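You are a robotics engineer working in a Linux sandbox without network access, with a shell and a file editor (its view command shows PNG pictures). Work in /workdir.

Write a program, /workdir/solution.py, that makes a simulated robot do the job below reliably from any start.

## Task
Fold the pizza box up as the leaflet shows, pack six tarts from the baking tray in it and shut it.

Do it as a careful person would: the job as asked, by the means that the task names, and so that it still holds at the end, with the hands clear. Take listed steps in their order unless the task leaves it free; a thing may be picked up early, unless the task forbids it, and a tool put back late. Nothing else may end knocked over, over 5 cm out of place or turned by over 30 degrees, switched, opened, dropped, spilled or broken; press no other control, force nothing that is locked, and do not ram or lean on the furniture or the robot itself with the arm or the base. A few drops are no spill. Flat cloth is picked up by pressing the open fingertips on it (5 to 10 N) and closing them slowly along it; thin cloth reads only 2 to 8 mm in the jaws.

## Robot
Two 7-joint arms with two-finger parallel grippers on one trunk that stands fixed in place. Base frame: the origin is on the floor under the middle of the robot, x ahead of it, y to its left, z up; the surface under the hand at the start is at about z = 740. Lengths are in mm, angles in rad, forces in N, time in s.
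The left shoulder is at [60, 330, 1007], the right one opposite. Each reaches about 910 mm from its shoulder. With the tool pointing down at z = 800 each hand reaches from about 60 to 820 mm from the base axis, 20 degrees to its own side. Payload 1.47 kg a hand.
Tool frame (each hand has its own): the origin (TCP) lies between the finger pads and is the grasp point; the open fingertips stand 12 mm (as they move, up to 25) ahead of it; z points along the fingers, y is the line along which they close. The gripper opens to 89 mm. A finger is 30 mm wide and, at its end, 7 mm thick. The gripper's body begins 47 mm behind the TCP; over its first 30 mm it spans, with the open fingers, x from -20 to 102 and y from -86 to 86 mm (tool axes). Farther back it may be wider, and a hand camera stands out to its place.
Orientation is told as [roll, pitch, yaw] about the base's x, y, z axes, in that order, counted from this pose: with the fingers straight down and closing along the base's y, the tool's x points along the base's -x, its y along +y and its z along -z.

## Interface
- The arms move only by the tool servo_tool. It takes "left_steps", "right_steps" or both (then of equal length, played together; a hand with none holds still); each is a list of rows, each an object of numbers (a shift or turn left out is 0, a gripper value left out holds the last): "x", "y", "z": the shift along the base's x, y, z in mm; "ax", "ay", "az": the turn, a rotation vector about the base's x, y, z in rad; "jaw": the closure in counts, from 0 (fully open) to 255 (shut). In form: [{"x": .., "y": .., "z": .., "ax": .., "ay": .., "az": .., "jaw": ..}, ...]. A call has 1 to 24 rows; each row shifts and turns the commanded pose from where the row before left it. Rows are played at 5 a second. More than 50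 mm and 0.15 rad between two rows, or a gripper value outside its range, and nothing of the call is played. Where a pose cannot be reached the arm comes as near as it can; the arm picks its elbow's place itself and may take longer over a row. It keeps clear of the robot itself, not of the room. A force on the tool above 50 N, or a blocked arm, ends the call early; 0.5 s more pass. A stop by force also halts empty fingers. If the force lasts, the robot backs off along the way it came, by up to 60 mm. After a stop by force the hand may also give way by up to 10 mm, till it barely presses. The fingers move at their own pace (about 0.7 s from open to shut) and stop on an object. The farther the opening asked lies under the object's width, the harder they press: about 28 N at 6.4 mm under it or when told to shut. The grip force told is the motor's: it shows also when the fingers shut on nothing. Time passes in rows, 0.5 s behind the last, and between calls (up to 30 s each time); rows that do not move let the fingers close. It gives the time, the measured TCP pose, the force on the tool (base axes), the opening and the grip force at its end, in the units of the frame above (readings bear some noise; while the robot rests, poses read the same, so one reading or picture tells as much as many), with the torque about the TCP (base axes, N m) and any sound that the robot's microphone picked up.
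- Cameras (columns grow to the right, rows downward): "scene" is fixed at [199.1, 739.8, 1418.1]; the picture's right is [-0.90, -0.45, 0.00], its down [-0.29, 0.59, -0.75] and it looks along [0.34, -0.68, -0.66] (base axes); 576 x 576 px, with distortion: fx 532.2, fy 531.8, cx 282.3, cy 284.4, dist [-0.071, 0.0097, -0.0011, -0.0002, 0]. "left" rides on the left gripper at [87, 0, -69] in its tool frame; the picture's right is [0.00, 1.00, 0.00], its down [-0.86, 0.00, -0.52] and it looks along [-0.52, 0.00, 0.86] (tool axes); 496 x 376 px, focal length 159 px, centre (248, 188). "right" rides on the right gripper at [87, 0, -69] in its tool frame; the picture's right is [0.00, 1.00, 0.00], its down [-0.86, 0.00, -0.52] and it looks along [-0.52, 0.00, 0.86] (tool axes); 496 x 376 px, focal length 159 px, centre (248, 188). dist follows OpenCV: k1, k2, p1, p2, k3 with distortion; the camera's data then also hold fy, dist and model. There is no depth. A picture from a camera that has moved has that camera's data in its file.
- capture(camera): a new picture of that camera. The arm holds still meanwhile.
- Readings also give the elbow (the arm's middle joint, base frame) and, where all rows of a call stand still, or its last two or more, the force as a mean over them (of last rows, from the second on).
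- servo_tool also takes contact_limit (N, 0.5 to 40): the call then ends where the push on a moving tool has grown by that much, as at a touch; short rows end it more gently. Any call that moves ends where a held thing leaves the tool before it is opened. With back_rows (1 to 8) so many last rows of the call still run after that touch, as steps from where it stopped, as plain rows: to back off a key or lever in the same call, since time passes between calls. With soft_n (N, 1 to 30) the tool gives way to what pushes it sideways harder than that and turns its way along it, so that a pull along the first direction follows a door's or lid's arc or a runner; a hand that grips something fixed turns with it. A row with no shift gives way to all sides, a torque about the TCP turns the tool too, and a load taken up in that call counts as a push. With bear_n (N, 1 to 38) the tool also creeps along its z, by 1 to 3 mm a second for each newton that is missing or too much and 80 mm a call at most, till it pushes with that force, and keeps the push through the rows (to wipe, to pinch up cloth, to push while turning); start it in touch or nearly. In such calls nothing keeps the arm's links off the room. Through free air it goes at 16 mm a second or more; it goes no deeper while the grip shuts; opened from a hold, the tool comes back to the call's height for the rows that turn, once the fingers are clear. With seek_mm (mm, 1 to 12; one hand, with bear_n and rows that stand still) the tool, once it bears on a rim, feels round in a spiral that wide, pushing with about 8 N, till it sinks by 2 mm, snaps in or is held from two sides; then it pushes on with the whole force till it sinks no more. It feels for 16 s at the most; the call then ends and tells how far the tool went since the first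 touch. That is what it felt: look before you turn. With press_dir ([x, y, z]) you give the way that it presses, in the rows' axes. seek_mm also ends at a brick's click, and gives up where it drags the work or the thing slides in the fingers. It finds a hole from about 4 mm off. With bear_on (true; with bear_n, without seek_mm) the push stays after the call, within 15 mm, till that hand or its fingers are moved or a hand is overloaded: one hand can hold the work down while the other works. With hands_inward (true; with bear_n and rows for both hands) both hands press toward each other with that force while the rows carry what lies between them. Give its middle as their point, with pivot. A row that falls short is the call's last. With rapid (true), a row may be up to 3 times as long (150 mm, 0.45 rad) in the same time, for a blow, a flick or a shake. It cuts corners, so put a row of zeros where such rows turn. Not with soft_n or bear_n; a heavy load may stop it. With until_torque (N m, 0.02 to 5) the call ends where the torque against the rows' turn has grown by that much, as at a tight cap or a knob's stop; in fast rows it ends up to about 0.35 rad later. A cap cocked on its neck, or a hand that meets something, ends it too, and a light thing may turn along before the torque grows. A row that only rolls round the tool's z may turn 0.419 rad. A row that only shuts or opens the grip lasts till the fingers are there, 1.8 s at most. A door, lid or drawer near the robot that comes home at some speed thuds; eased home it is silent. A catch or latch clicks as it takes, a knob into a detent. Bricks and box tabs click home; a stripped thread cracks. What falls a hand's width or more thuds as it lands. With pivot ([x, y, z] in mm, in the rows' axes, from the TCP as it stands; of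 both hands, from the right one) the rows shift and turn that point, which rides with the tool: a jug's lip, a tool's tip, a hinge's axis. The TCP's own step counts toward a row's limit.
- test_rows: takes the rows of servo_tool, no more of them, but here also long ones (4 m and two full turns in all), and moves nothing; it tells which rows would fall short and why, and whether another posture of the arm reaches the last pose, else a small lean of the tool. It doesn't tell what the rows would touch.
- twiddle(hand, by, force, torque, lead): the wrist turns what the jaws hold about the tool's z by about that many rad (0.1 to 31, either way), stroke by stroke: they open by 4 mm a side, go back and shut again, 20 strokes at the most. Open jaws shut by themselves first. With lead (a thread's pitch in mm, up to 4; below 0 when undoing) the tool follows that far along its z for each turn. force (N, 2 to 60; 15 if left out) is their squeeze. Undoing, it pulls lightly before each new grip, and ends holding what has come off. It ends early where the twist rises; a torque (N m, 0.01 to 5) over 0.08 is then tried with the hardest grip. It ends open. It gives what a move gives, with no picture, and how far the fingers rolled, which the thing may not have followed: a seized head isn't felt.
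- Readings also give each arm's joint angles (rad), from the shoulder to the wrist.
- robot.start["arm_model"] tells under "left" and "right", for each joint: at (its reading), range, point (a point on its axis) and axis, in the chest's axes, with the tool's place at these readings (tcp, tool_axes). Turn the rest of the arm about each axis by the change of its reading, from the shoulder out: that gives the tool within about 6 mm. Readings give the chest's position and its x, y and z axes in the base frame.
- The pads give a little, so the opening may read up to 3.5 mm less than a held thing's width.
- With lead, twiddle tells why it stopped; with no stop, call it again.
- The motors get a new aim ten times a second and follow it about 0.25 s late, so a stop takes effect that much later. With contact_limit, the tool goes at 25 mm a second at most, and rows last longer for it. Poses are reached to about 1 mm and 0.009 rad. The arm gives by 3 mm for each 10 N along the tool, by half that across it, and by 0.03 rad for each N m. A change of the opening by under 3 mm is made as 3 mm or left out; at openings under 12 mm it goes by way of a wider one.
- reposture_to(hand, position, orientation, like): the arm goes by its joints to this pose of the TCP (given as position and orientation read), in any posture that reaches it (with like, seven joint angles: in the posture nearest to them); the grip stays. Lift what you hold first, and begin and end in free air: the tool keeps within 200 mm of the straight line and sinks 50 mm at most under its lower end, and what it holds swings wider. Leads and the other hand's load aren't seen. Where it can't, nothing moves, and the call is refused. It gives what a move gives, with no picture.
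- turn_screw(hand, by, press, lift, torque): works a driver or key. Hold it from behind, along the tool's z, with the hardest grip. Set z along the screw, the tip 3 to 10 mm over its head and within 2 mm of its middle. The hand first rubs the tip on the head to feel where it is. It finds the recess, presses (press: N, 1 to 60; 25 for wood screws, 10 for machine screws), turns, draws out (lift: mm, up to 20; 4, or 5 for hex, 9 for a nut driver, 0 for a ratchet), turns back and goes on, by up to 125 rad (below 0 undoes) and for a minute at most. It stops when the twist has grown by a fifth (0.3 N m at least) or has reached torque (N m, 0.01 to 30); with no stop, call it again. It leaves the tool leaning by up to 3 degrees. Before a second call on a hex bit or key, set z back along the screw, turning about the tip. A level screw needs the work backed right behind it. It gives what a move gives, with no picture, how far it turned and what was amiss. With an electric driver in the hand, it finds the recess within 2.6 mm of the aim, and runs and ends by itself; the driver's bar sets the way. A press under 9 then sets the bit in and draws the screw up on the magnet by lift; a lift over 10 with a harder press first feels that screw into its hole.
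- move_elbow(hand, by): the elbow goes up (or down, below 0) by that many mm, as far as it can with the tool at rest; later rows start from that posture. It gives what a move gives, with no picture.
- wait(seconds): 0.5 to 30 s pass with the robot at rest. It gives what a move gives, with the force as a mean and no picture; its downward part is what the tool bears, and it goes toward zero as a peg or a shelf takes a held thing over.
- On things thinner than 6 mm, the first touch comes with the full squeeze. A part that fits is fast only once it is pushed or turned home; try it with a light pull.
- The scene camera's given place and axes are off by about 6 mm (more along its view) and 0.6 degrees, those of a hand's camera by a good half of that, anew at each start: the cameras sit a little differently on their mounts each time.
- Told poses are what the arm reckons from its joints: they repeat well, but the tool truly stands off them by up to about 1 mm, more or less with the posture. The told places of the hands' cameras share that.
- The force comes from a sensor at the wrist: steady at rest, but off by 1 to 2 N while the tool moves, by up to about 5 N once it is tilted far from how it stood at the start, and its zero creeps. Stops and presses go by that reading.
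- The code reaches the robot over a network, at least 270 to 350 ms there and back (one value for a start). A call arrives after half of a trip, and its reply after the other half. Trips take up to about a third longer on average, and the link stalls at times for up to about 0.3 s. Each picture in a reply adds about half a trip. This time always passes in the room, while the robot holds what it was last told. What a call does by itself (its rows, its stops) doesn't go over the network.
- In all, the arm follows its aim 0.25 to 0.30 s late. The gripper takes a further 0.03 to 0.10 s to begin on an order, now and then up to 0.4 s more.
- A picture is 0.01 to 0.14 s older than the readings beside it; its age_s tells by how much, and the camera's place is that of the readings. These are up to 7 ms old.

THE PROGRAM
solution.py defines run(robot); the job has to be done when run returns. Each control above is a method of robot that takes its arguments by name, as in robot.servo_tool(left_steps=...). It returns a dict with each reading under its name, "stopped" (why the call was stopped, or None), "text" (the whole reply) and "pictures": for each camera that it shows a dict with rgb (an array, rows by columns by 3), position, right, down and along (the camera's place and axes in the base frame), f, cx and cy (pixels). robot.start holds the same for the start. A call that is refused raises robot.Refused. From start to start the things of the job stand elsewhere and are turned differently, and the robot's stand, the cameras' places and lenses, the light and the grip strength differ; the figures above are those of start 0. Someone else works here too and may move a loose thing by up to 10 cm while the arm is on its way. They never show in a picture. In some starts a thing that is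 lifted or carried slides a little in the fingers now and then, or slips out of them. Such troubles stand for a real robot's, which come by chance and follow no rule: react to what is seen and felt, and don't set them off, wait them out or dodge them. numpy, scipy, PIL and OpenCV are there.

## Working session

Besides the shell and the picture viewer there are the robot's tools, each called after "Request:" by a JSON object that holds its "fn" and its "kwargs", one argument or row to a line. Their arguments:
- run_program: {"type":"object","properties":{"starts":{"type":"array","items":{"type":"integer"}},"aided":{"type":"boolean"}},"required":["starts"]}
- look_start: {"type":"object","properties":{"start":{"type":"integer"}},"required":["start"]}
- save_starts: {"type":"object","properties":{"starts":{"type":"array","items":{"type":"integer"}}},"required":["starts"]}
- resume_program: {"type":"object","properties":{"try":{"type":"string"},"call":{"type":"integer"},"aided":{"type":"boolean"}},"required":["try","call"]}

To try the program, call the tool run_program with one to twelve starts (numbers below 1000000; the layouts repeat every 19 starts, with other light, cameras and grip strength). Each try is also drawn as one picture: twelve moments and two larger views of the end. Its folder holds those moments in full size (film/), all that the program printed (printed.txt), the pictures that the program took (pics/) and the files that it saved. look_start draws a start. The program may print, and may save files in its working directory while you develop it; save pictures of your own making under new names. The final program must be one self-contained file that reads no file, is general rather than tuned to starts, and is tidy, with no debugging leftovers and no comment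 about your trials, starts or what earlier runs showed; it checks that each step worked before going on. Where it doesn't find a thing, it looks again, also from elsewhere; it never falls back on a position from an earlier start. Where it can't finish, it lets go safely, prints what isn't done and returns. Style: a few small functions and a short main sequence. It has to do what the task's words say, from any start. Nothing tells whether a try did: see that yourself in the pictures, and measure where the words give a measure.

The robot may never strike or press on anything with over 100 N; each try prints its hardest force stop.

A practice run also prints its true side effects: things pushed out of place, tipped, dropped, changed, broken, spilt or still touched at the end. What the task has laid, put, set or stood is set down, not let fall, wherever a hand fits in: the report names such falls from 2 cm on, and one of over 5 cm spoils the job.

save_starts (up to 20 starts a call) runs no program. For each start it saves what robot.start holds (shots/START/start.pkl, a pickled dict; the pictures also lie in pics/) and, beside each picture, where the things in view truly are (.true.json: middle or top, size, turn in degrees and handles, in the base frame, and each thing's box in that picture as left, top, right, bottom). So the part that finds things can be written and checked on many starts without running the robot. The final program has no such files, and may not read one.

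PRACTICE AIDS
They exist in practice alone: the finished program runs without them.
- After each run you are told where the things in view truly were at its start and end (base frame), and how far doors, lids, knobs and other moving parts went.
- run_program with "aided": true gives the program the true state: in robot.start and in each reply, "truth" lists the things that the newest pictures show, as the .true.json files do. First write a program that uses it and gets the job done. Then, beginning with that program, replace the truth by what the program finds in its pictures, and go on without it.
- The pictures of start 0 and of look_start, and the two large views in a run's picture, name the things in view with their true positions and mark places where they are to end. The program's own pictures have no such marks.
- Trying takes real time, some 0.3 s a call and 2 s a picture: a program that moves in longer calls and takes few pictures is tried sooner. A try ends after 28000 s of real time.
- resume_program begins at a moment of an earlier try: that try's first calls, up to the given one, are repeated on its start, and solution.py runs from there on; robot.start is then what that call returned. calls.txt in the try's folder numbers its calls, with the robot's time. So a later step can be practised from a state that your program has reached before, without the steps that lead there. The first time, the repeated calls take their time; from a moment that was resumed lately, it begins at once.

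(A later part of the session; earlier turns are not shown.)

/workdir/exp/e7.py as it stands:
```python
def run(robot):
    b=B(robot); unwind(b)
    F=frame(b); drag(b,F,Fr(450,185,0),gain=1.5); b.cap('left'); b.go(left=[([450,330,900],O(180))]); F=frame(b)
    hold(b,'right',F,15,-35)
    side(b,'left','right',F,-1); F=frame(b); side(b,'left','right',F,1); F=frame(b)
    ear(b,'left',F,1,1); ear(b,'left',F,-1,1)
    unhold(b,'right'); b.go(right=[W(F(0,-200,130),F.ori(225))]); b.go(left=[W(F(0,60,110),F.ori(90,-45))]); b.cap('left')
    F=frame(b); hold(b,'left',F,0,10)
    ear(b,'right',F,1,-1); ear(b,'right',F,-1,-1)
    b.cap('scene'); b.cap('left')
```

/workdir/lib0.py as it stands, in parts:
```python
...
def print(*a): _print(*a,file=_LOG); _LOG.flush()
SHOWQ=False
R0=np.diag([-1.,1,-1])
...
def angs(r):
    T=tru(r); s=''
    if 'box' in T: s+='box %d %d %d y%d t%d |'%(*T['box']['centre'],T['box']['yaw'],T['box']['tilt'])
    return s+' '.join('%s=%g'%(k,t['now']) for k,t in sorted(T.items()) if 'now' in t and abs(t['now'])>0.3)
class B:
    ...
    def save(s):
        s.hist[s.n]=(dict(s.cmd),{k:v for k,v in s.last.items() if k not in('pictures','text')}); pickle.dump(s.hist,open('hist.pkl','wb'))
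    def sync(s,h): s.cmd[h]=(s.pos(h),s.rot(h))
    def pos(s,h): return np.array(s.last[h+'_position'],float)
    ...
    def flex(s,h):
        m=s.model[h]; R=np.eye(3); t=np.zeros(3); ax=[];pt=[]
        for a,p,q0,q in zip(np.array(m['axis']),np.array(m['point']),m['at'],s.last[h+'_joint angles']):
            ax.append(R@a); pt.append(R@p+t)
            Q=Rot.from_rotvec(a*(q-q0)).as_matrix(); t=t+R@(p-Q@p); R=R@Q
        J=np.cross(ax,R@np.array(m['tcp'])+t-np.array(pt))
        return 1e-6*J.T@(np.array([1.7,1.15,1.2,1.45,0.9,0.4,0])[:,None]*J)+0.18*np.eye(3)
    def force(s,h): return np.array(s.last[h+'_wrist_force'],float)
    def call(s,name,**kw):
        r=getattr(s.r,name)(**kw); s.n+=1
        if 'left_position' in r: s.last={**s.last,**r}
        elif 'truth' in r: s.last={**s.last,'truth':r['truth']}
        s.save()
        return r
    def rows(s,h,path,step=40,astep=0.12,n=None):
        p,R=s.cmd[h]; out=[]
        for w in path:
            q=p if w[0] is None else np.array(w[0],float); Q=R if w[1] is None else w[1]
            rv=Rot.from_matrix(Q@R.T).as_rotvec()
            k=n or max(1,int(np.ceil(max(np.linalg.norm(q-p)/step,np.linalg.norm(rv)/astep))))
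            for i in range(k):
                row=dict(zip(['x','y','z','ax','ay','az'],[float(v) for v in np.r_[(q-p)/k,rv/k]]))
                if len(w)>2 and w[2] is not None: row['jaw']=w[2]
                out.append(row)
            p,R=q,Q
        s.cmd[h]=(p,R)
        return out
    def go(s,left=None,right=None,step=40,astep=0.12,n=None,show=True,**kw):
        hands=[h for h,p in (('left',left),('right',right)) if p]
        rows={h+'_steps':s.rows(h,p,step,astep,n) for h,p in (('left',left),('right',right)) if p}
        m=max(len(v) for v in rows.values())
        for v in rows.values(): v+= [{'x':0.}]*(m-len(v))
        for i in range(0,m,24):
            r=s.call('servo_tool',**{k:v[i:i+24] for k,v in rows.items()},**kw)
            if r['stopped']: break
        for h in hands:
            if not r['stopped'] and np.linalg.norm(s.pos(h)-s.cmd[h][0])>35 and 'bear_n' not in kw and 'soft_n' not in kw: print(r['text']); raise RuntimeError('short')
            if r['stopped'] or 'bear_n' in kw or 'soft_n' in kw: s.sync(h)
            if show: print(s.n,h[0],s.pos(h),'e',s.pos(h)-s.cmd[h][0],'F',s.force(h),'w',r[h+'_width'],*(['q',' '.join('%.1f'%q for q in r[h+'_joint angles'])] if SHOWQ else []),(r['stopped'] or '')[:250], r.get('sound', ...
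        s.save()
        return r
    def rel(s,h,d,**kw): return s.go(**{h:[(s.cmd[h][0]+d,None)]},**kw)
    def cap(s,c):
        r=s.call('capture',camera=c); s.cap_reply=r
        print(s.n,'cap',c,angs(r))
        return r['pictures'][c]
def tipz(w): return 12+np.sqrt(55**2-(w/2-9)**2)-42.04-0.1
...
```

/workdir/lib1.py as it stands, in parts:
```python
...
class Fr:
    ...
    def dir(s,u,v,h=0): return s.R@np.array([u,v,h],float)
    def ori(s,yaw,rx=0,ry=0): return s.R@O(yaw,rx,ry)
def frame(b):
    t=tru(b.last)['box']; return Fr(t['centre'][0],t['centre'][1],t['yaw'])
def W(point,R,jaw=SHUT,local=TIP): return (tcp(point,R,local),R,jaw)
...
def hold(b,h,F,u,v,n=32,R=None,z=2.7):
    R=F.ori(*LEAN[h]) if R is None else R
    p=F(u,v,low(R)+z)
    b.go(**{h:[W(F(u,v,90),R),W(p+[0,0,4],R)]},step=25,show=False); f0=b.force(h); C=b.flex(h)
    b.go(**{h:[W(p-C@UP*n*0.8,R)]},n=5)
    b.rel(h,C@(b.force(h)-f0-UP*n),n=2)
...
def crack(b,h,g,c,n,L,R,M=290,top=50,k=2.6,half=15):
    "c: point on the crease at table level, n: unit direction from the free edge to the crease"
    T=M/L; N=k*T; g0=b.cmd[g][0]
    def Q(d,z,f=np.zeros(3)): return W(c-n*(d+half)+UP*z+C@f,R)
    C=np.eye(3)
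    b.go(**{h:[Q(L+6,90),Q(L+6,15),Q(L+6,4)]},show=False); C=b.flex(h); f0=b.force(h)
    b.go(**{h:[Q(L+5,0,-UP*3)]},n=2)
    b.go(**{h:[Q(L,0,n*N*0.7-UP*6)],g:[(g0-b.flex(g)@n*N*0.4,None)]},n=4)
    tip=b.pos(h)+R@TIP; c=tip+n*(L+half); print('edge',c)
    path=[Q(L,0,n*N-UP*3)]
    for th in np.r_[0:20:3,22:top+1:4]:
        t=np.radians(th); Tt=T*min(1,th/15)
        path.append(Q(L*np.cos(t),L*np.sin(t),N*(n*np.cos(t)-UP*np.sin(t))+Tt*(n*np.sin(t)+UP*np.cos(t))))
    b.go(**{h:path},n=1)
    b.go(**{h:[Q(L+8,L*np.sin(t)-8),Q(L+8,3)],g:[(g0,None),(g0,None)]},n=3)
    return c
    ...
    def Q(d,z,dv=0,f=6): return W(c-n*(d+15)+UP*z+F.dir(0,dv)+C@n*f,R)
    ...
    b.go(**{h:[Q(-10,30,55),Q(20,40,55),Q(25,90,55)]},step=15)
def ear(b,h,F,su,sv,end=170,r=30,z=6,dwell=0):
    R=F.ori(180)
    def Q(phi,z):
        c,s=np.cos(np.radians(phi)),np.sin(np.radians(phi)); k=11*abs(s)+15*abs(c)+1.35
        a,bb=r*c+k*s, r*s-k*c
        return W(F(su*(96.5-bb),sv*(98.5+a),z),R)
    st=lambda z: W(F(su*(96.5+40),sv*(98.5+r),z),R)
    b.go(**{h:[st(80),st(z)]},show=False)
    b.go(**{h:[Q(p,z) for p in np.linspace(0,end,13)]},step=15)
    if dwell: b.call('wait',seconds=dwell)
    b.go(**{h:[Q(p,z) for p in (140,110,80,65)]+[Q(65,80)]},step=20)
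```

```bash
cd /workdir; ./lg | tail -24; ./mont - 2 1.4 1:
```

```text
21 r [502.1 141.5 769.9] e [ 4.3 10.6 23.2] F [-1.8  4.1 28.9] w 8.5   box 487 195 741 y2 t0 |LS=76.4
edge [582.  197.3 740.2]
22 l [625.8 199.6 796.2] e [12.1  3.7  9.2] F [16.6  3.9  7.3] w 7.9   box 482 193 741 y3 t0 |LS=76.3 RS=43.8
23 l [650.7 199.7 766.2] e [ 0.2  0.  -1.7] F [0.2 0.1 0.2] w 7.9   box 482 193 741 y3 t0 |LS=76.3 RS=18.5
23 r [499.6 140.4 770.1] e [ 8.1  6.7 25.4] F [-1.1 -0.5 33.6] w 7.9   box 482 193 741 y3 t0 |LS=76.3 RS=18.5
24 l [573.4 247.1 788.4] e [ 3.8 -3.6  2.8] F [ 6.1 -3.7  3.7] w 8.8   box 480 194 741 y4 t0 |LS=76.3 RS=126.8
dwell box 480 194 741 y4 t0 |LS=76.3 RS=127.9 [ 4.8 -2.8  3.6]
26 l [616.5 251.3 850.8] e [-0.1 -1.  -1.8] F [0.1 0.2 0. ] w 7.9   box 480 194 741 y4 t0 |LS=76.3 RS=75.2
28 l [548.1 271.4 768.9] e [-0.2  0.4 -1.8] F [-0.4 -0.1 -0.2] w 7.9   box 480 194 741 y4 t0 |LS=76.3 RB=166.8 RS=70
29 l [547.5 325.9 842.8] e [-0.2 -0.3 -1.9] F [0.4 0.2 0.1] w 7.9   box 480 194 741 y4 t0 |LS=76.3 RB=88.9 RS=70
31 l [381.6 320.4 765.9] e [0. 0. 0.] F [ 0.1  0.9 -0.1] w 7.9 stopped in row 8 (right hand): the force on the tool passed its limit at 50 N (the readings are from after the stop); the commanded pose is now the measured one  box 495 192 741 y-3 t0 |FW=0.9 LB=1 LS=81.2 RS=70
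32 l [393.4 314.9 845.2] e [-1.1 -0.6  0.5] F [0.4 0.2 0. ] w 7.9   box 514 181 741 y-7 t0 |FW=0.4 LB=1.3 LS=76.4 RS=70
33 r [514.5 143.1 905. ] e [11.4  4.7 24.3] F [0.3 0.  0.8] w 7.9   box 514 181 741 y-7 t0 |FW=0.4 LB=1.3 LS=76.4 LW=1.2 RS=70
34 r [506.1  -1.  920.4] e [12.1  4.5 25.7] F [-0.6  0.1 -0.1] w 7.9   box 514 181 741 y-7 t0 |FW=0.4 LB=1.3 LS=76.4 LW=1.2
35 l [472.6 269.7 868.1] e [-2.  -1.6  0.7] F [0.  0.  0.4] w 7.9   box 514 181 741 y-7 t0 |FW=0.4 LB=1.3 LS=76.4 RB=88.6
36 cap left box 514 181 741 y-7 t0 |FW=0.4 LB=1.3 LS=76.4 RB=88.6
38 l [513.1 206.6 770.3] e [ 3.5 -2.8 13.4] F [-1.5 -0.6 25.9] w 7.9   box 514 181 741 y-7 t0 |FW=0.4 LB=1.3 LS=76.4 RB=88.6 RS=70
39 l [512.8 206.7 770.2] e [ 6.4 -2.  17.3] F [ 0.6 -0.3 33.2] w 7.9   box 514 181 741 y-7 t0 |FW=0.4 LB=1.3 LS=76.4 RB=88.6 RS=70
41 r [589.6 105.1 795.6] e [11.4  4.6 24.9] F [-0.6  0.   0.3] w 7.9   box 514 186 741 y-6 t0 |LB=1.3 LS=76.3 RB=88.5 RF=165.7 RS=65
42 r [586.2  50.6 869.3] e [11.5  5.2 24.6] F [ 0.1  0.  -0.1] w 7.9   box 514 186 741 y-6 t0 |LB=1.3 LS=76.3 RB=88.5 RF=87.8 RS=65
44 r [447.8 110.9 797.3] e [0. 0. 0.] F [-1.6 -0.7  2.3] w 8.5 stopped in row 14 (left hand): the force on the tool passed its limit at 50 N (the readings are from after the stop); the commanded pose is now the measured one  box 543 204 741 y7 t0 |LB=-1.2 LF=3.1 LS=104.7 RB=88.3 RS=65 WT=0.4
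45 r [421.2  64.8 844.4] e [-1.1  0.7 -0.3] F [-0.1 -0.2 -0.2] w 8.5   box 545 205 741 y8 t0 |LB=-1.2 LF=3.1 LS=76.4 RB=88.3 RF=87.5 RS=65
46 cap scene box 545 205 741 y8 t0 |LB=-1.2 LF=3.1 LS=76.4 RB=88.3 RF=87.5 RS=65
47 cap left box 545 205 741 y8 t0 |LB=-1.2 LF=3.1 LS=76.4 RB=88.3 RF=87.5 RS=65
```

View /workdir/tmp/a.png

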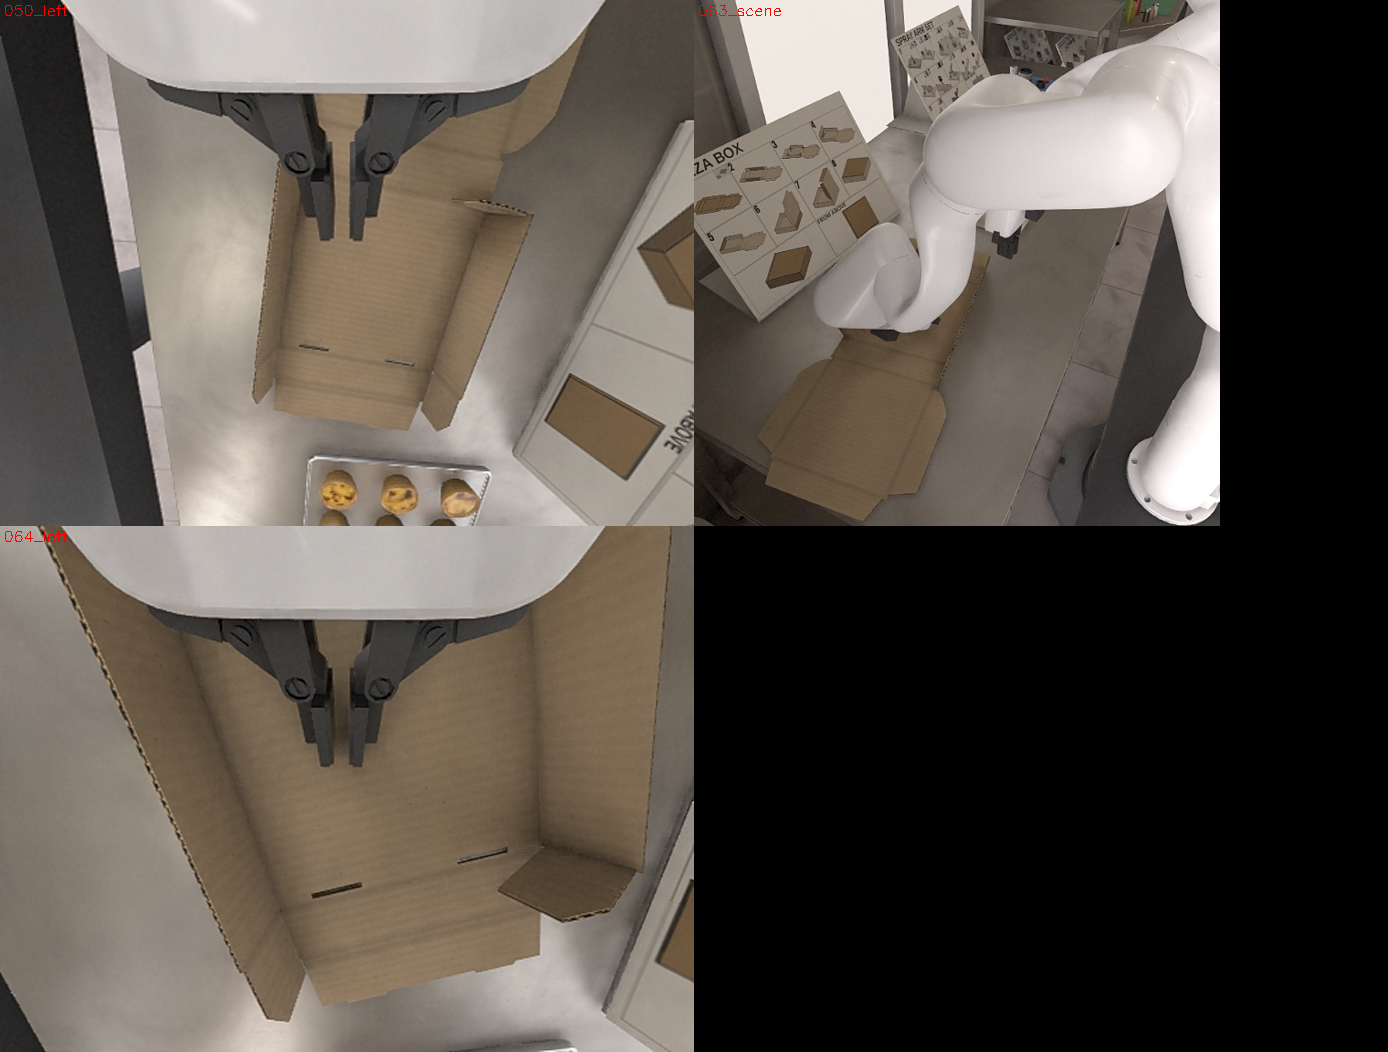

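```bash
cd /workdir; python3 - <<'EOF'
s=open('lib0.py').read()
s=s.replace("            if r['stopped'] or 'bear_n' in kw or 'soft_n' in kw: s.sync(h)\n","            if 'bear_n' in kw or 'soft_n' in kw: s.sync(h)\n            if r['stopped']: s.sync('left'); s.sync('right')\n")
s=s.replace("    def rel(s","""    def hover(s,h,path,**kw):
        s.go(**{h:path+[(None,None)]},show=False,**kw); s.cmd[h]=(s.pos(h),s.cmd[h][1])
    def rel(s""")
s=s.replace("        s.save()\n        return r\n    def hover","        s.save()\n        if r['stopped'] and STRICT and 'contact_limit' not in kw: print(r['stopped']); s.cap('scene'); s.cap('left'); s.cap('right'); raise RuntimeError('stopped')\n        return r\n    def hover")
s=s.replace("SHOWQ=False","SHOWQ=False; STRICT=True")
open('lib0.py','w').write(s)
s=open('lib1.py').read()
s=s.replace("end=170,r=30,z=6,dwell=0","end=152,r=30,z=10,dwell=5")
s=s.replace("b.go(**{h:[st(80),st(z)]},show=False)","b.hover(h,[st(80),st(z)])")
s=s.replace("b.go(**{h:[Q(L+6,90),Q(L+6,15),Q(L+6,4)]},show=False)","b.hover(h,[Q(L+6,90),Q(L+6,15),Q(L+6,5)])")
s=s.replace("b.go(**{h:[W(F(u,v,90),R),W(p+[0,0,4],R)]},step=25,show=False)","b.hover(h,[W(F(u,v,90),R),W(p+[0,0,5],R)],step=25)")
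s=s.replace("(140,110,80,65)","(130,100,80,65)")
open('lib1.py','w').write(s)
EOF
cat >> exp/e7.py <<'EOF'
    F=frame(b); h='right'; n=F.dir(0,1); R=F.ori(90)
    b.go(right=[W(F(0,-210,100),F.ori(150))])
    c=crack(b,h,'left',F(0,-101.5,0),n,95.5,R,top=46)
    b.cap('left')
EOF
cat lib0.py lib1.py exp/e7.py > solution.py
```

```text
(no output)
```

Request:
{"fn": "run_program", "kwargs": {
  "starts": [0],
  "aided": true
}}

```text
start 0: the program crashed; ended at 110 s after 38 calls; force stops 0; side effects: none; picture: runs/027_start0/film.png
truly, at the start (base frame, mm): pizza box middle [590.0, 131.0, 741.0], turned 0.0 degrees; tart middle [659.0, -205.0, 754.0], turned 14.0 degrees; pizza box inside top [590.0, 132.0, 743.0], turned 0.0 degrees; tart middle [661.0, -122.0, 754.0], turned -43.0 degrees; tart middle [493.0, -118.0, 754.0], turned 89.0 degrees; tart middle [577.0, -120.0, 754.0], turned -157.0 degrees; tart middle [491.0, -201.0, 754.0], turned 146.0 degrees; tart middle [575.0, -203.0, 754.0], turned -100.0 degrees; pizza box left side middle [471.0, 130.0, 741.0], turned to 0.0 degrees (shut 90.0, open 0.0); baking tray middle [576.0, -162.0, 744.0], turned 89.0 degrees; pizza box left front ear middle [472.0, 3.0, 741.0], turned to -0.0 degrees (shut 90.0, open 0.0); pizza box left back ear middle [471.0, 254.0, 741.0], turned to 0.0 degrees (shut 90.0, open 0.0); rinse arm middle [655.0, -360.0, 762.0], turned 0.0 degrees; wash nozzle middle [545.0, -515.0, 764.0], turned -90.0 degrees; wash arm middle [655.0, -435.0, 764.0], turned 0.0 degrees; pizza box front wall middle [591.0, 6.0, 741.0], turned to -0.0 degrees (shut 90.0, open 0.0)
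truly, at the end (base frame, mm): pizza box middle [463.0, 204.0, 741.0], turned 6.0 degrees; tart middle [659.0, -205.0, 754.0], turned 14.0 degrees; pizza box inside top [463.0, 205.0, 743.0], turned 6.0 degrees; tart middle [661.0, -122.0, 754.0], turned -43.0 degrees; pizza box left back ear middle [376.0, 295.0, 769.0], turned to 88.3 degrees (shut 90.0, open 0.0); pizza box front wall middle [475.0, 80.0, 742.0], turned to 0.3 degrees (shut 90.0, open 0.0); pizza box right side middle [565.0, 214.0, 763.0], turned to 73.9 degrees (shut 90.0, open 0.0); pizza box back wall middle [451.0, 327.0, 741.0], turned to 0.0 degrees (shut 90.0, open 0.0); pizza box wall top middle [478.0, 54.0, 742.0], turned to -0.0 degrees (shut 90.0, open 0.0); pizza box right front ear middle [578.0, 88.0, 763.0], turned to 0.0 degrees (shut 90.0, open 0.0); pizza box left side middle [361.0, 194.0, 763.0], turned to 75.8 degrees (shut 90.0, open 0.0); pizza box left front ear middle [374.0, 68.0, 763.0], turned to -0.0 degrees (shut 90.0, open 0.0); pizza box inner wall middle [480.0, 29.0, 742.0], turned to -0.0 degrees (shut 90.0, open 0.0); pizza box left lid wing middle [329.0, 438.0, 742.0], turned to 1.3 degrees (shut 90.0, open 0.0); pizza box lid middle [439.0, 446.0, 741.0], turned to -0.0 degrees (shut 90.0, open 0.0); pizza box right back ear middle [531.0, 311.0, 770.0], turned to 86.9 degrees (shut 90.0, open 0.0)
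truly, parts that move: pizza box left side turns from 90 (shut) to 0 (open) degrees: 0 at the start, 0 to 131.5 on the way, 75.8 at the end; pizza box left front ear turns from 90 (shut) to 0 (open) degrees: -0 at the start, -0 to -0 on the way, -0 at the end; pizza box left back ear turns from 90 (shut) to 0 (open) degrees: 0 at the start, 0 to 151.1 on the way, 88.3 at the end; pizza box front wall turns from 90 (shut) to 0 (open) degrees: -0 at the start, -0 to 0.3 on the way, 0.3 at the end; pizza box lid turns from 90 (shut) to 0 (open) degrees: 0 at the start, 0 to 0.1 on the way, -0 at the end; pizza box wall top turns from 90 (shut) to 0 (open) degrees: 0 at the start, 0 to 0 on the way, -0 at the end; pizza box back wall turns from 90 (shut) to 0 (open) degrees: -0 at the start, -0.1 to 0.1 on the way, 0 at the end; pizza box inner wall turns from 90 (shut) to 0 (open) degrees: 0 at the start, 0 to 0 on the way, -0 at the end
Traceback (most recent call last):
  File "solution.py", line 159, in run
    unhold(b,'right'); b.go(right=[W(F(0,-200,130),F.ori(225))]); b.go(left=[W(F(0,60,110),F.ori(90,-45))]); b.cap('left')
    ~~~~~~^^^^^^^^^^^
  File "solution.py", line 118, in unhold
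    p=b.pos(h); b.go(**{h:[(p+[0,0,3],None),(p+[0,0,up],None)]},n=3)
                ~~~~^^^^^^^^^^^^^^^^^^^^^^^^^^^^^^^^^^^^^^^^^^^^^^^^
  File "solution.py", line 73, in go
    if r['stopped'] and STRICT and 'contact_limit' not in kw: print(r['stopped']); s.cap('scene'); s.cap('left'); s.cap('right'); raise RuntimeError('stopped')
                                                                                                                                  ^^^^^^^^^^^^^^^^^^^^^^^^^^^^^
RuntimeError: stopped
```

```bash
cd /workdir; ./lg | tail -34; ./mont - 2 1.4 1:
```

```text
20 l [629.5 217.3 764.7] e [1.1 0.8 2.3] F [1.1 0.8 2.7] w 7.9   box 468 205 741 y4 t0 |LS=77.5 RS=0.4
21 l [623.1 215.8 764.9] e [7.7 2.2 9.2] F [ 7.9  2.1 10.5] w 7.9   box 468 205 741 y4 t0 |LS=77.5
21 r [484.7 150.6 770. ] e [ 2.3 11.4 24.2] F [-3.3  4.2 30. ] w 8.8   box 468 205 741 y4 t0 |LS=77.5
edge [562.7 211.6 740.2]
22 l [606.  215.6 797.6] e [11.7  4.  10.3] F [16.1  4.1  8.2] w 7.9   box 465 204 741 y5 t0 |LS=77.5 RS=46.4
23 l [630.7 216.9 767.9] e [-0.4  0.5  0. ] F [0.1 0.3 0.2] w 7.9   box 465 203 741 y5 t0 |LS=77.5 RS=19.8
23 r [482.9 149.4 769.8] e [ 6.9  7.7 25.9] F [-1.3  0.  33.2] w 8.5   box 465 203 741 y5 t0 |LS=77.5 RS=19.8
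24 l [553.  262.3 790.1] e [ 4.6 -2.3  4.5] F [ 6.5 -3.   2.6] w 8.5   box 463 204 741 y6 t0 |LS=77.4 RS=126.9
dwell box 463 204 741 y6 t0 |LS=77.4 RS=129.1 [ 5.1 -2.1  2.7]
26 l [595.1 268.4 852.8] e [-0.1  0.6  0.2] F [0.3 0.6 0.3] w 7.9   box 463 204 741 y6 t0 |LS=77.4 RS=75.9
28 l [518.9 290.7 775. ] e [-0.2 -0.9  0.3] F [-0.3  0.8  0.1] w 7.6   box 463 204 741 y6 t0 |LS=77.4 RB=148.7 RS=74.5
30 l [525.5 337.3 844.7] e [-0.6 -1.2  0. ] F [0.1 0.4 0. ] w 7.9   box 463 204 741 y6 t0 |LS=77.4 RB=86.9 RS=73.9
32 l [389.4 277.9 774.2] e [-0.5 -0.2 -0.5] F [0.7 1.  0.4] w 7.9   box 463 204 741 y6 t0 |LB=151.1 LS=76.4 RS=73.9
34 l [372.9 322.1 844.9] e [-0.5 -0.4  0.2] F [0.2 0.1 0.2] w 7.9   box 463 204 741 y6 t0 |LB=88.3 LS=75.8 RS=73.9
35 r [480.8 150.8 836.8] e [0. 0. 0.] F [-0.3  0.1 -0.1] w 8.5 stopped in row 5 (right hand): the held thing left the tool; the commanded pose is now the measured one  box 463 204 741 y6 t0 |LB=88.3 LS=75.8 RS=73.9
stopped in row 5 (right hand): the held thing left the tool; the commanded pose is now the measured one
36 cap scene box 463 204 741 y6 t0 |LB=88.3 LS=75.8 RS=73.9
37 cap left box 463 204 741 y6 t0 |LB=88.3 LS=75.8 RS=73.9
38 cap right box 463 204 741 y6 t0 |LB=88.3 LS=75.8 LW=1.3 RB=86.9 RS=73.9
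Traceback (most recent call last):
  File "solution.py", line 159, in run
    unhold(b,'right'); b.go(right=[W(F(0,-200,130),F.ori(225))]); b.go(left=[W(F(0,60,110),F.ori(90,-45))]); b.cap('left')
    ~~~~~~^^^^^^^^^^^
  File "solution.py", line 118, in unhold
    p=b.pos(h); b.go(**{h:[(p+[0,0,3],None),(p+[0,0,up],None)]},n=3)
                ~~~~^^^^^^^^^^^^^^^^^^^^^^^^^^^^^^^^^^^^^^^^^^^^^^^^
  File "solution.py", line 73, in go
    if r['stopped'] and STRICT and 'contact_limit' not in kw: print(r['stopped']); s.cap('scene'); s.cap('left'); s.cap('right'); raise RuntimeError('stopped')
                                                                                                                                  ^^^^^^^^^^^^^^^^^^^^^^^^^^^^^
RuntimeError: stopped
```

```bash
cd /workdir; python3 - <<'EOF'
s=open('lib0.py').read()
a=s.index("    def rows(s,h"); e=s.index("    def hover")
new='''    def poses(s,h,path,step,astep,n):
        p,R=s.cmd[h]; out=[]
        for w in path:
            q=p if w[0] is None else np.array(w[0],float); Q=R if w[1] is None else w[1]
            rv=Rot.from_matrix(Q@R.T).as_rotvec()
            k=n or max(1,int(np.ceil(max(np.linalg.norm(q-p)/step,np.linalg.norm(rv)/astep))))
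            out+=[(p+(q-p)*t,Rot.from_rotvec(rv*t).as_matrix()@R,w[2] if len(w)>2 else None) for t in np.arange(1,k+1)/k]
            p,R=q,Q
        return out
    def go(s,left=None,right=None,step=40,astep=0.12,n=None,show=True,**kw):
        P={h:s.poses(h,p,step,astep,n) for h,p in (('left',left),('right',right)) if p}; hands=list(P)
        while True:
            m=max(len(v) for v in P.values())
            for v in P.values(): v+=[v[-1]]*(m-len(v))
            rows={}; old=dict(s.cmd)
            for h,v in P.items():
                rows[h+'_steps']=[]
                for p,R,j in v[:24]:
                    row=dict(zip(['x','y','z','ax','ay','az'],[float(x) for x in np.r_[p-s.cmd[h][0],Rot.from_matrix(R@s.cmd[h][1].T).as_rotvec()]]))
                    if j is not None: row['jaw']=j
                    rows[h+'_steps'].append(row); s.cmd[h]=(p,R)
            r=s.call('servo_tool',**rows,**kw)
            if r['stopped']:
                s.sync('left'); s.sync('right')
                if 'held thing left' not in r['stopped']: break
                k=int(r['stopped'].split('row ')[1].split()[0].strip(':,'))-1; print(s.n,'(slip stop row',k+1,')')
                P={h:(s.poses(h,[P[h][k]],20,astep,None)+P[h][k+1:] if h in P else s.poses(h,[old[h]],20,astep,None)) for h in ('left','right')}
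                continue
            if m<=24: break
            P={h:v[24:] for h,v in P.items()}
        for h in hands:
            if 'bear_n' in kw or 'soft_n' in kw: s.sync(h)
            if np.linalg.norm(s.pos(h)-s.cmd[h][0])>40: print(r['text']); raise RuntimeError('short')
            if show: print(s.n,h[0],s.pos(h),'e',s.pos(h)-s.cmd[h][0],'F',s.force(h),'w',r[h+'_width'],*(['q',' '.join('%.1f'%q for q in r[h+'_joint angles'])] if SHOWQ else []),(r['stopped'] or '')[:250], r.get('sound',''),angs(r))
        s.save()
        if r['stopped'] and STRICT and 'contact_limit' not in kw: print(r['stopped']); s.cap('scene'); s.cap('left'); s.cap('right'); raise RuntimeError('stopped')
        return r
'''
open('lib0.py','w').write(s[:a]+new+s[e:])
EOF
cat lib0.py lib1.py exp/e7.py > solution.py
```

```text
(no output)
```

Request:
{"fn": "run_program", "kwargs": {
  "starts": [0],
  "aided": true
}}

```text
start 0: the program ran to its end; ended at 168 s after 59 calls; force stops 0; side effects: pizza box is still touched; picture: runs/028_start0/film.png
truly, at the start (base frame, mm): pizza box middle [590.0, 131.0, 741.0], turned 0.0 degrees; tart middle [659.0, -205.0, 754.0], turned 14.0 degrees; pizza box inside top [590.0, 132.0, 743.0], turned 0.0 degrees; tart middle [661.0, -122.0, 754.0], turned -43.0 degrees; tart middle [493.0, -118.0, 754.0], turned 89.0 degrees; tart middle [577.0, -120.0, 754.0], turned -157.0 degrees; tart middle [491.0, -201.0, 754.0], turned 146.0 degrees; tart middle [575.0, -203.0, 754.0], turned -100.0 degrees; pizza box left side middle [471.0, 130.0, 741.0], turned to 0.0 degrees (shut 90.0, open 0.0); baking tray middle [576.0, -162.0, 744.0], turned 89.0 degrees; pizza box left front ear middle [472.0, 3.0,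 741.0], turned to -0.0 degrees (shut 90.0, open 0.0); pizza box left back ear middle [471.0, 254.0, 741.0], turned to 0.0 degrees (shut 90.0, open 0.0); rinse arm middle [655.0, -360.0, 762.0], turned 0.0 degrees; wash nozzle middle [545.0, -515.0, 764.0], turned -90.0 degrees; wash arm middle [655.0, -435.0, 764.0], turned 0.0 degrees; pizza box front wall middle [591.0, 6.0, 741.0], turned to -0.0 degrees (shut 90.0, open 0.0)
truly, at the end (base frame, mm): pizza box middle [464.0, 204.0, 741.0], turned 6.0 degrees; tart middle [659.0, -205.0, 754.0], turned 14.0 degrees; pizza box inside top [464.0, 206.0, 743.0], turned 6.0 degrees; tart middle [661.0, -122.0, 754.0], turned -43.0 degrees; tart middle [493.0, -118.0, 754.0], turned 89.0 degrees; tart middle [577.0, -120.0, 754.0], turned -157.0 degrees; pizza box inner wall middle [483.0, 31.0, 755.0], turned to -0.4 degrees (shut 90.0, open 0.0); pizza box wall top middle [480.0, 56.0, 750.0], turned to 1.7 degrees (shut 90.0, open 0.0); pizza box front wall middle [478.0, 81.0, 746.0], turned to 10.2 degrees (shut 90.0, open 0.0); pizza box back wall middle [451.0, 328.0, 741.0], turned to 0.1 degrees (shut 90.0, open 0.0); pizza box left side middle [363.0, 193.0, 763.0], turned to 74.6 degrees (shut 90.0, open 0.0); pizza box left back ear middle [376.0, 295.0, 770.0], turned to 85.4 degrees (shut 90.0, open 0.0); pizza box right side middle [567.0, 215.0, 763.0], turned to 74.3 degrees (shut 90.0, open 0.0); pizza box left front ear middle [401.0, 97.0, 771.0], turned to 87.2 degrees (shut 90.0, open 0.0); pizza box right front ear middle [550.0, 113.0, 771.0], turned to 87.5 degrees (shut 90.0, open 0.0); baking tray middle [576.0, -162.0, 744.0], turned 89.0 degrees
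truly, parts that move: pizza box left side turns from 90 (shut) to 0 (open) degrees: 0 at the start, 0 to 130.4 on the way, 74.6 at the end; pizza box left front ear turns from 90 (shut) to 0 (open) degrees: -0 at the start, -0 to 149.8 on the way, 87.2 at the end; pizza box left back ear turns from 90 (shut) to 0 (open) degrees: 0 at the start, 0 to 146.4 on the way, 85.4 at the end; pizza box front wall turns from 90 (shut) to 0 (open) degrees: -0 at the start, -0 to 33.7 on the way, 10.2 at the end; pizza box lid turns from 90 (shut) to 0 (open) degrees: 0 at the start, 0 to 0.1 on the way, 0 at the end; pizza box wall top turns from 90 (shut) to 0 (open) degrees: 0 at the start, 0 to 16.1 on the way, 1.7 at the end; pizza box back wall turns from 90 (shut) to 0 (open) degrees: -0 at the start, -0.1 to 0.1 on the way, 0.1 at the end; pizza box inner wall turns from 90 (shut) to 0 (open) degrees: 0 at the start, -0.4 to 13.9 on the way, -0.4 at the end
```

```bash
cd /workdir; ./lg | tail -24; ./mont - 2 1.4 1:
```

```text
32 l [392.6 279.1 775.2] e [1.7 0.  0.5] F [0.5 1.1 0.4] w 7.6   box 465 205 741 y6 t0 |LB=146.4 LS=75.8 RS=75.9
34 l [375.1 323.  844.8] e [ 0.7 -0.5  0.1] F [ 0.  -0.1  0. ] w 7.6   box 465 205 741 y6 t0 |LB=85.4 LS=75.2 RS=75.9
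35 (slip stop row 6 )
36 r [482.7 151.8 879.9] e [ 0.1 -0.3  0. ] F [-0.3 -0.1  0.4] w 8.5   box 464 204 742 y6 t0 |LB=85.4 LS=75.2 LW=1.2 RS=75.9
37 r [484.8   4.8 895.3] e [-0.1 -1.3  0.6] F [ 0.1  0.1 -0.4] w 8.5   box 464 204 742 y6 t0 |LB=85.4 LS=75.2 LW=1.2
38 l [454.5 280.8 867.4] e [-1.4 -1.2 -0. ] F [0.  0.2 0.1] w 7.6   box 464 204 742 y6 t0 |LB=85.4 LS=75.2 RB=88.4 RS=75.9
39 cap left box 464 204 742 y6 t0 |LB=85.4 LS=75.2 RB=88.4 RS=75.9
41 l [457.9 231.  770.2] e [ 4.2 -1.1 11.7] F [-1.2 -1.3 27.1] w 7.6   box 464 204 741 y6 t0 |LB=85.4 LS=75.2 RB=88.4 RS=75.9
42 l [457.7 231.1 770.1] e [ 6.4 -0.3 14.3] F [-0.3 -1.8 33.3] w 7.6   box 464 204 741 y6 t0 |LB=85.4 LS=75.2 RB=88.4 RS=75.9
44 r [538.2 129.6 775. ] e [ 1.1 -0.3  0.3] F [-0.7 -0.4 -0.1] w 8.5   box 464 204 741 y6 t0 |LB=85.4 LS=75.2 RB=88.4 RF=148.8 RS=74.4
46 r [554.7  85.9 845.2] e [1.1 0.4 0.5] F [-0.1 -0.1 -0.1] w 8.5   box 464 204 741 y6 t0 |LB=85.4 LS=75.2 RB=88.4 RF=87.6 RS=74.3
48 r [408.  116.5 775.2] e [0.1 0.1 0.5] F [ 0.5 -0.4 -0.1] w 8.5   box 464 204 741 y6 t0 |LB=85.4 LF=149.8 LS=75.2 RB=88.4 RS=74.3
50 r [400.9  70.3 845.4] e [-0.   0.8  0.7] F [-0.4  0.3 -0.2] w 8.5   box 464 204 741 y6 t0 |LB=85.4 LF=87.2 LS=74.6 RB=88.4 RS=74.3
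51 cap scene box 464 204 741 y6 t0 |LB=85.4 LF=87.2 LS=74.6 RB=88.4 RS=74.3
52 cap left box 464 204 741 y6 t0 |LB=85.4 LF=87.2 LS=74.6 RB=88.4 RS=74.3
53 r [486.   -4.  865.1] e [0.  0.8 0.4] F [-0.2  0.1 -0.1] w 8.5   box 464 204 741 y6 t0 |LB=85.4 LF=87.2 LS=74.6 RB=88.4 RS=74.3
55 r [486.7 -12.1 764.8] e [0.7 0.1 1.7] F [-1.1 -0.3  3.1] w 7.9   box 464 204 741 y6 t0 |LB=85.4 LS=74.6 RB=88.4 RS=74.3
56 l [457.6 231.1 770.1] e [ 6.4  1.9 14.1] F [-1.8  2.6 34.1] w 7.9   box 464 204 741 y6 t0 |LB=85.4 LS=74.6 RB=88.4 RS=74.3
56 r [485.8  -5.8 765. ] e [ 2.6 -3.6  2.8] F [ 0.9 -6.9  5.8] w 8.5   box 464 204 741 y6 t0 |LB=85.4 LS=74.6 RB=88.4 RS=74.3
edge [474.2 104.1 740.3]
57 r [482.   26.7 833.9] e [ 2.4 -3.5  1.2] F [ 1.6 -5.4  2.9] w 7.9   box 464 204 741 y6 t0 |FW=33.7 IW=13.9 LB=85.4 LS=74.6 RB=88.4 RS=74.3 WT=16.1
58 l [457.6 231.3 770.1] e [ 6.3 -0.1 14.3] F [-1.  -0.6 33.5] w 7.9   box 464 204 741 y6 t0 |FW=10.2 IW=-0.4 LB=85.4 LS=74.6 RB=88.4 RS=74.3 WT=1.7
58 r [486.8 -13.9 768.3] e [ 0.2 -0.1  0.3] F [-0.3 -0.2  0.1] w 8.5   box 464 204 741 y6 t0 |FW=10.2 IW=-0.4 LB=85.4 LS=74.6 RB=88.4 RS=74.3 WT=1.7
59 cap left box 464 204 741 y6 t0 |FW=10.2 IW=-0.4 LB=85.4 LS=74.6 RB=88.4 RS=74.3 WT=1.7
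```

```bash
cd /workdir; cat > exp/e12.py <<'EOF'
def run(robot):
    b=B(robot,(28,58)); F=frame(b); h='right'; n=F.dir(0,1); R=F.ori(90); C=b.flex(h); c=F(0,-100.5,0)
    def Q(d,z,f=0,fz=0): return W(c-n*(d+15)+UP*z+C@(n*f+UP*fz),R)
    b.go(right=[Q(96,6),Q(94,8,6)],n=2)
    path=[]
    for ps in range(15,91,7):
        t=np.radians(ps); path.append(Q(94*np.cos(t),94*np.sin(t)-7,min(7,3.2/np.sin(t))))
    b.go(right=path[:6],n=1); b.go(right=path[6:],n=1)
    for d,z in ((0,85),(-10,84),(-20,81),(-28,77),(-35,72),(-40,65),(-43,58),(-44,50)):
        b.go(right=[Q(d,z,3)],n=2)
    b.cap('left')
    b.go(right=[Q(-44,100)],n=4)
    b.cap('left')
EOF
cat lib0.py lib1.py exp/e12.py > solution.py
```

```text
(no output)
```

Request:
{"fn": "resume_program", "kwargs": {
  "try": "028_start0",
  "call": 58,
  "aided": true
}}

```text
start 0: the program ran to its end; ended at 186 s after 14 calls; force stops 0; side effects: pizza box is still touched; picture: runs/029_start0/film.png
truly, at the start (base frame, mm): pizza box middle [590.0, 131.0, 741.0], turned 0.0 degrees; tart middle [659.0, -205.0, 754.0], turned 14.0 degrees; pizza box inside top [590.0, 132.0, 743.0], turned 0.0 degrees; tart middle [661.0, -122.0, 754.0], turned -43.0 degrees; tart middle [493.0, -118.0, 754.0], turned 89.0 degrees; tart middle [577.0, -120.0, 754.0], turned -157.0 degrees; tart middle [491.0, -201.0, 754.0], turned 146.0 degrees; tart middle [575.0, -203.0, 754.0], turned -100.0 degrees; pizza box left side middle [471.0, 130.0, 741.0], turned to 0.0 degrees (shut 90.0, open 0.0); baking tray middle [576.0, -162.0, 744.0], turned 89.0 degrees; pizza box left front ear middle [472.0, 3.0, 741.0], turned to -0.0 degrees (shut 90.0, open 0.0); pizza box left back ear middle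 [471.0, 254.0, 741.0], turned to 0.0 degrees (shut 90.0, open 0.0); rinse arm middle [655.0, -360.0, 762.0], turned 0.0 degrees; wash nozzle middle [545.0, -515.0, 764.0], turned -90.0 degrees; wash arm middle [655.0, -435.0, 764.0], turned 0.0 degrees; pizza box front wall middle [591.0, 6.0, 741.0], turned to -0.0 degrees (shut 90.0, open 0.0)
truly, at the end (base frame, mm): pizza box middle [465.0, 204.0, 741.0], turned 6.0 degrees; pizza box inside top [464.0, 206.0, 743.0], turned 6.0 degrees; tart middle [661.0, -122.0, 754.0], turned -43.0 degrees; pizza box inner wall middle [478.0, 77.0, 809.0], turned to 1.3 degrees (shut 90.0, open 0.0); pizza box wall top middle [478.0, 80.0, 784.0], turned to 22.5 degrees (shut 90.0, open 0.0); pizza box back wall middle [451.0, 328.0, 741.0], turned to 0.1 degrees (shut 90.0, open 0.0); pizza box left side middle [360.0, 193.0, 762.0], turned to 66.7 degrees (shut 90.0, open 0.0); pizza box left back ear middle [372.0, 295.0, 772.0], turned to 85.4 degrees (shut 90.0, open 0.0); pizza box right back ear middle [536.0, 312.0, 772.0], turned to 88.4 degrees (shut 90.0, open 0.0); pizza box front wall middle [477.0, 92.0, 761.0], turned to 59.8 degrees (shut 90.0, open 0.0); pizza box right side middle [570.0, 216.0, 762.0], turned to 65.7 degrees (shut 90.0, open 0.0); pizza box left front ear middle [397.0, 97.0, 773.0], turned to 87.2 degrees (shut 90.0, open 0.0); pizza box right front ear middle [554.0, 114.0, 774.0], turned to 87.7 degrees (shut 90.0, open 0.0); pizza box lid middle [438.0, 446.0, 742.0], turned to -0.1 degrees (shut 90.0, open 0.0); pizza box left lid wing middle [329.0, 437.0, 742.0], turned to 1.2 degrees (shut 90.0, open 0.0); pizza box right lid wing middle [547.0, 461.0, 742.0], turned to 0.8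 degrees (shut 90.0, open 0.0)
truly, parts that move: pizza box left side turns from 90 (shut) to 0 (open) degrees: 0 at the start, 0 to 130.4 on the way, 66.7 at the end; pizza box left front ear turns from 90 (shut) to 0 (open) degrees: -0 at the start, -0 to 149.8 on the way, 87.2 at the end; pizza box left back ear turns from 90 (shut) to 0 (open) degrees: 0 at the start, 0 to 146.4 on the way, 85.4 at the end; pizza box front wall turns from 90 (shut) to 0 (open) degrees: -0 at the start, -0 to 105.9 on the way, 59.8 at the end; pizza box lid turns from 90 (shut) to 0 (open) degrees: 0 at the start, -0.1 to 0.1 on the way, -0.1 at the end; pizza box wall top turns from 90 (shut) to 0 (open) degrees: 0 at the start, 0 to 48.6 on the way, 22.5 at the end; pizza box back wall turns from 90 (shut) to 0 (open) degrees: -0 at the start, -0.1 to 0.2 on the way, 0.1 at the end; pizza box inner wall turns from 90 (shut) to 0 (open) degrees: 0 at the start, -0.4 to 13.9 on the way, 1.3 at the end
```

```bash
cd /workdir; ./lg | tail -24; ./mont - 2 1.4 -2:
```

```text
/workdir/runs/029_start0
59 r [485.4  -3.6 773.4] e [ 1.3 -5.1  0. ] F [-1.2 -8.5  1.2] w 8.5   box 465 204 741 y6 t0 |FW=11.4 IW=-0.4 LB=85.4 LS=74.6 RB=88.4 RS=74.3 WT=1.7
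60 r [481.4  32.6 830.4] e [ 0.3 -0.5  0.2] F [ 0.4 -1.6 -1.3] w 8.5   box 465 204 741 y6 t0 |FW=45.3 IW=7.2 LB=85.4 LS=74.6 RB=88.4 RS=74.3 WT=10.8
61 r [475.8  84.2 852.2] e [-0.2  0.1  0.5] F [ 0.9 -1.6 -0.4] w 8.5   box 465 204 741 y6 t0 |FW=80.8 IW=6.3 LB=85.4 LS=74.6 RB=88.4 RS=74.3 WT=9.7
62 r [475.4  92.2 850.5] e [0.2 0.1 0.5] F [-0.2 -1.8  0.6] w 8.5   box 465 204 741 y6 t0 |FW=86.8 IW=6 LB=85.4 LF=88.6 LS=74.6 RB=88.4 WT=9.4
63 r [474.  101.9 849.4] e [-0.1 -0.1  0.4] F [ 0.9 -2.4  0.1] w 8.5   box 465 204 741 y6 t0 |FW=93.4 IW=5.9 LB=85.4 LF=102.2 LS=74.5 RB=88.4 WT=9.4
64 r [473.1 110.7 846.4] e [ 0.  -1.3  0.4] F [-0.1 -3.8  1.1] w 8.5   box 465 204 741 y6 t0 |FW=95.9 IW=9.7 LB=85.4 LF=114.5 LS=73.9 RB=88.4 WT=14.4
65 r [472.4 119.2 843.3] e [ 0.2 -0.7  1.3] F [ 0.  -3.2  2.2] w 8.5   box 465 204 741 y6 t0 |FW=100.6 IW=11.2 LB=85.4 LS=70.5 RB=88.4 RS=72.8 WT=16.3
66 r [471.6 126.5 838.6] e [ 0.1 -0.4  1.6] F [-1.1 -3.9  2.7] w 8.5   box 465 204 741 y6 t0 |FW=103.2 IW=12.5 LB=85.4 LS=69.7 RB=88.4 RS=71.2 WT=22.7
67 r [470.9 132.2 832.6] e [-0.1  0.3  2.6] F [-0.7 -2.8  3.2] w 8.5   box 465 204 741 y6 t0 |FW=104.4 IW=12.6 LB=85.4 LF=144.2 LS=68.3 RB=88.4 WT=32
68 r [470.7 136.3 826.4] e [0.  1.5 3.4] F [-0.5 -1.6  4. ] w 8.5   box 465 204 741 y6 t0 |FW=105.3 IW=12.5 LB=85.4 LF=144.4 LS=67 RF=146.8 WT=41.5
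69 r [470.4 138.4 820.9] e [-0.2  2.6  5.9] F [-2.2 -1.4  8. ] w 8.5   box 465 204 741 y6 t0 |FW=105.9 IW=12.5 LB=85.4 LF=145.9 LS=67.1 RF=146 WT=48.3
70 cap left box 465 204 741 y6 t0 |FW=105.9 IW=12.5 LB=85.4 LF=146.2 LS=67.2 RF=145.9 WT=48.6
71 r [470.8 133.7 864.4] e [-0.7  0.8 -0.3] F [ 0.1  0.1 -0.7] w 8.5   box 465 204 741 y6 t0 |FW=59.8 IW=1.3 LB=85.4 LS=66.7 RB=88.4 RS=65.7 WT=22.5
72 cap left box 465 204 741 y6 t0 |FW=59.8 IW=1.3 LB=85.4 LS=66.7 RB=88.4 RS=65.7 WT=22.5
```

View /workdir/tmp/a.png

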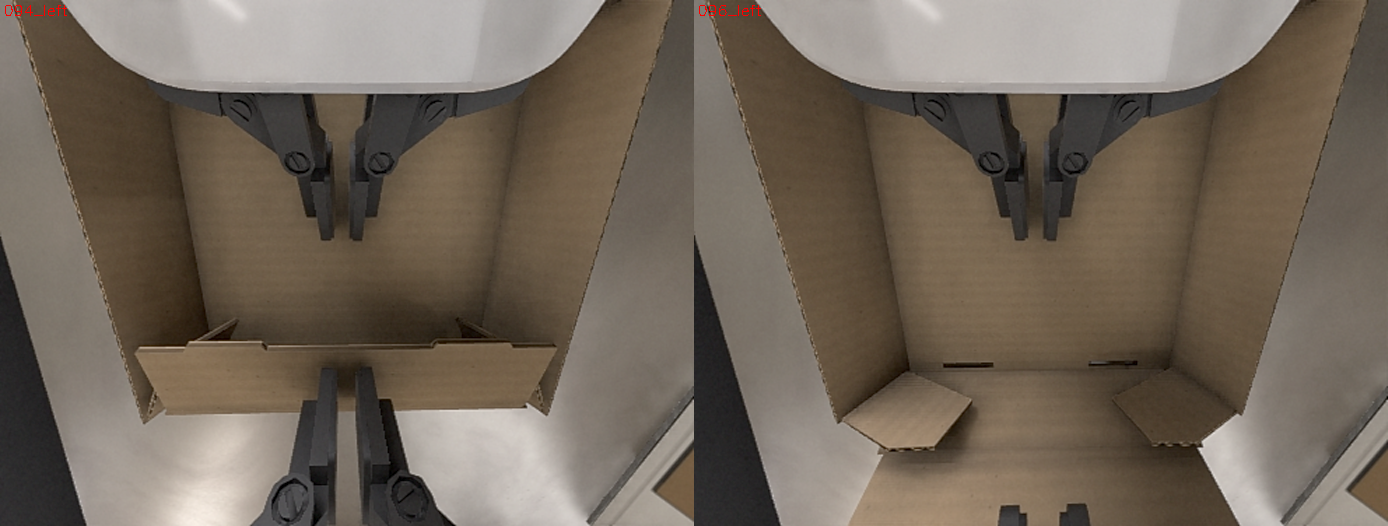

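```bash
cd /workdir; cat > exp/e13.py <<'EOF'
def jaw(w): return int(round(255*(1-w/88.7)))
def run(robot):
    b=B(robot,(29,61)); F=frame(b); h='right'; n=F.dir(0,1); R=F.ori(90); C=b.flex(h); c=F(0,-101.5,0)
    b.go(right=[W(c-n*40+UP*85,R),W(c-n*95+UP*75,R)],step=20)
    R=F.ori(180)
    def Q(x,z,w=55,f=0,fz=0):
        "x: pad face of the inner finger"
        return (c+n*(x-w/2)+UP*(z+tipz(w))+C@(n*f+UP*fz),R,jaw(w))
    b.hover(h,[Q(-95,75),Q(-85,60)]); C=b.flex(h)
    b.go(right=[Q(-65,66),Q(-45,76),Q(-25,83),Q(-5,86,55,2),Q(5,85,55,3),Q(15,82,55,3),Q(23,78,55,3),Q(30,73,55,3)],n=1)
    for x,z,f,fz in ((32,68,2,-4),(33,63,0,-5),(35,57,0,-6),(37,49,0,-6),(39,42,-1,-6),(39,35,-2,-6),(37,28,-3,-5)):
        b.go(right=[Q(x,z,55,f,fz)],n=2)
    b.cap('left')
    for w,z in ((45,24),(36,20),(28,16),(20,13),(12,11),(4,11)):
        b.go(right=[Q(max(w,9)-1.5,z,w)],n=2)
    b.cap('left')
    b.go(right=[Q(15,11,25)],n=3); b.go(right=[Q(15,80,25)],n=4)
    b.cap('left')
EOF
cat lib0.py lib1.py exp/e13.py > solution.py
```

```text
(no output)
```

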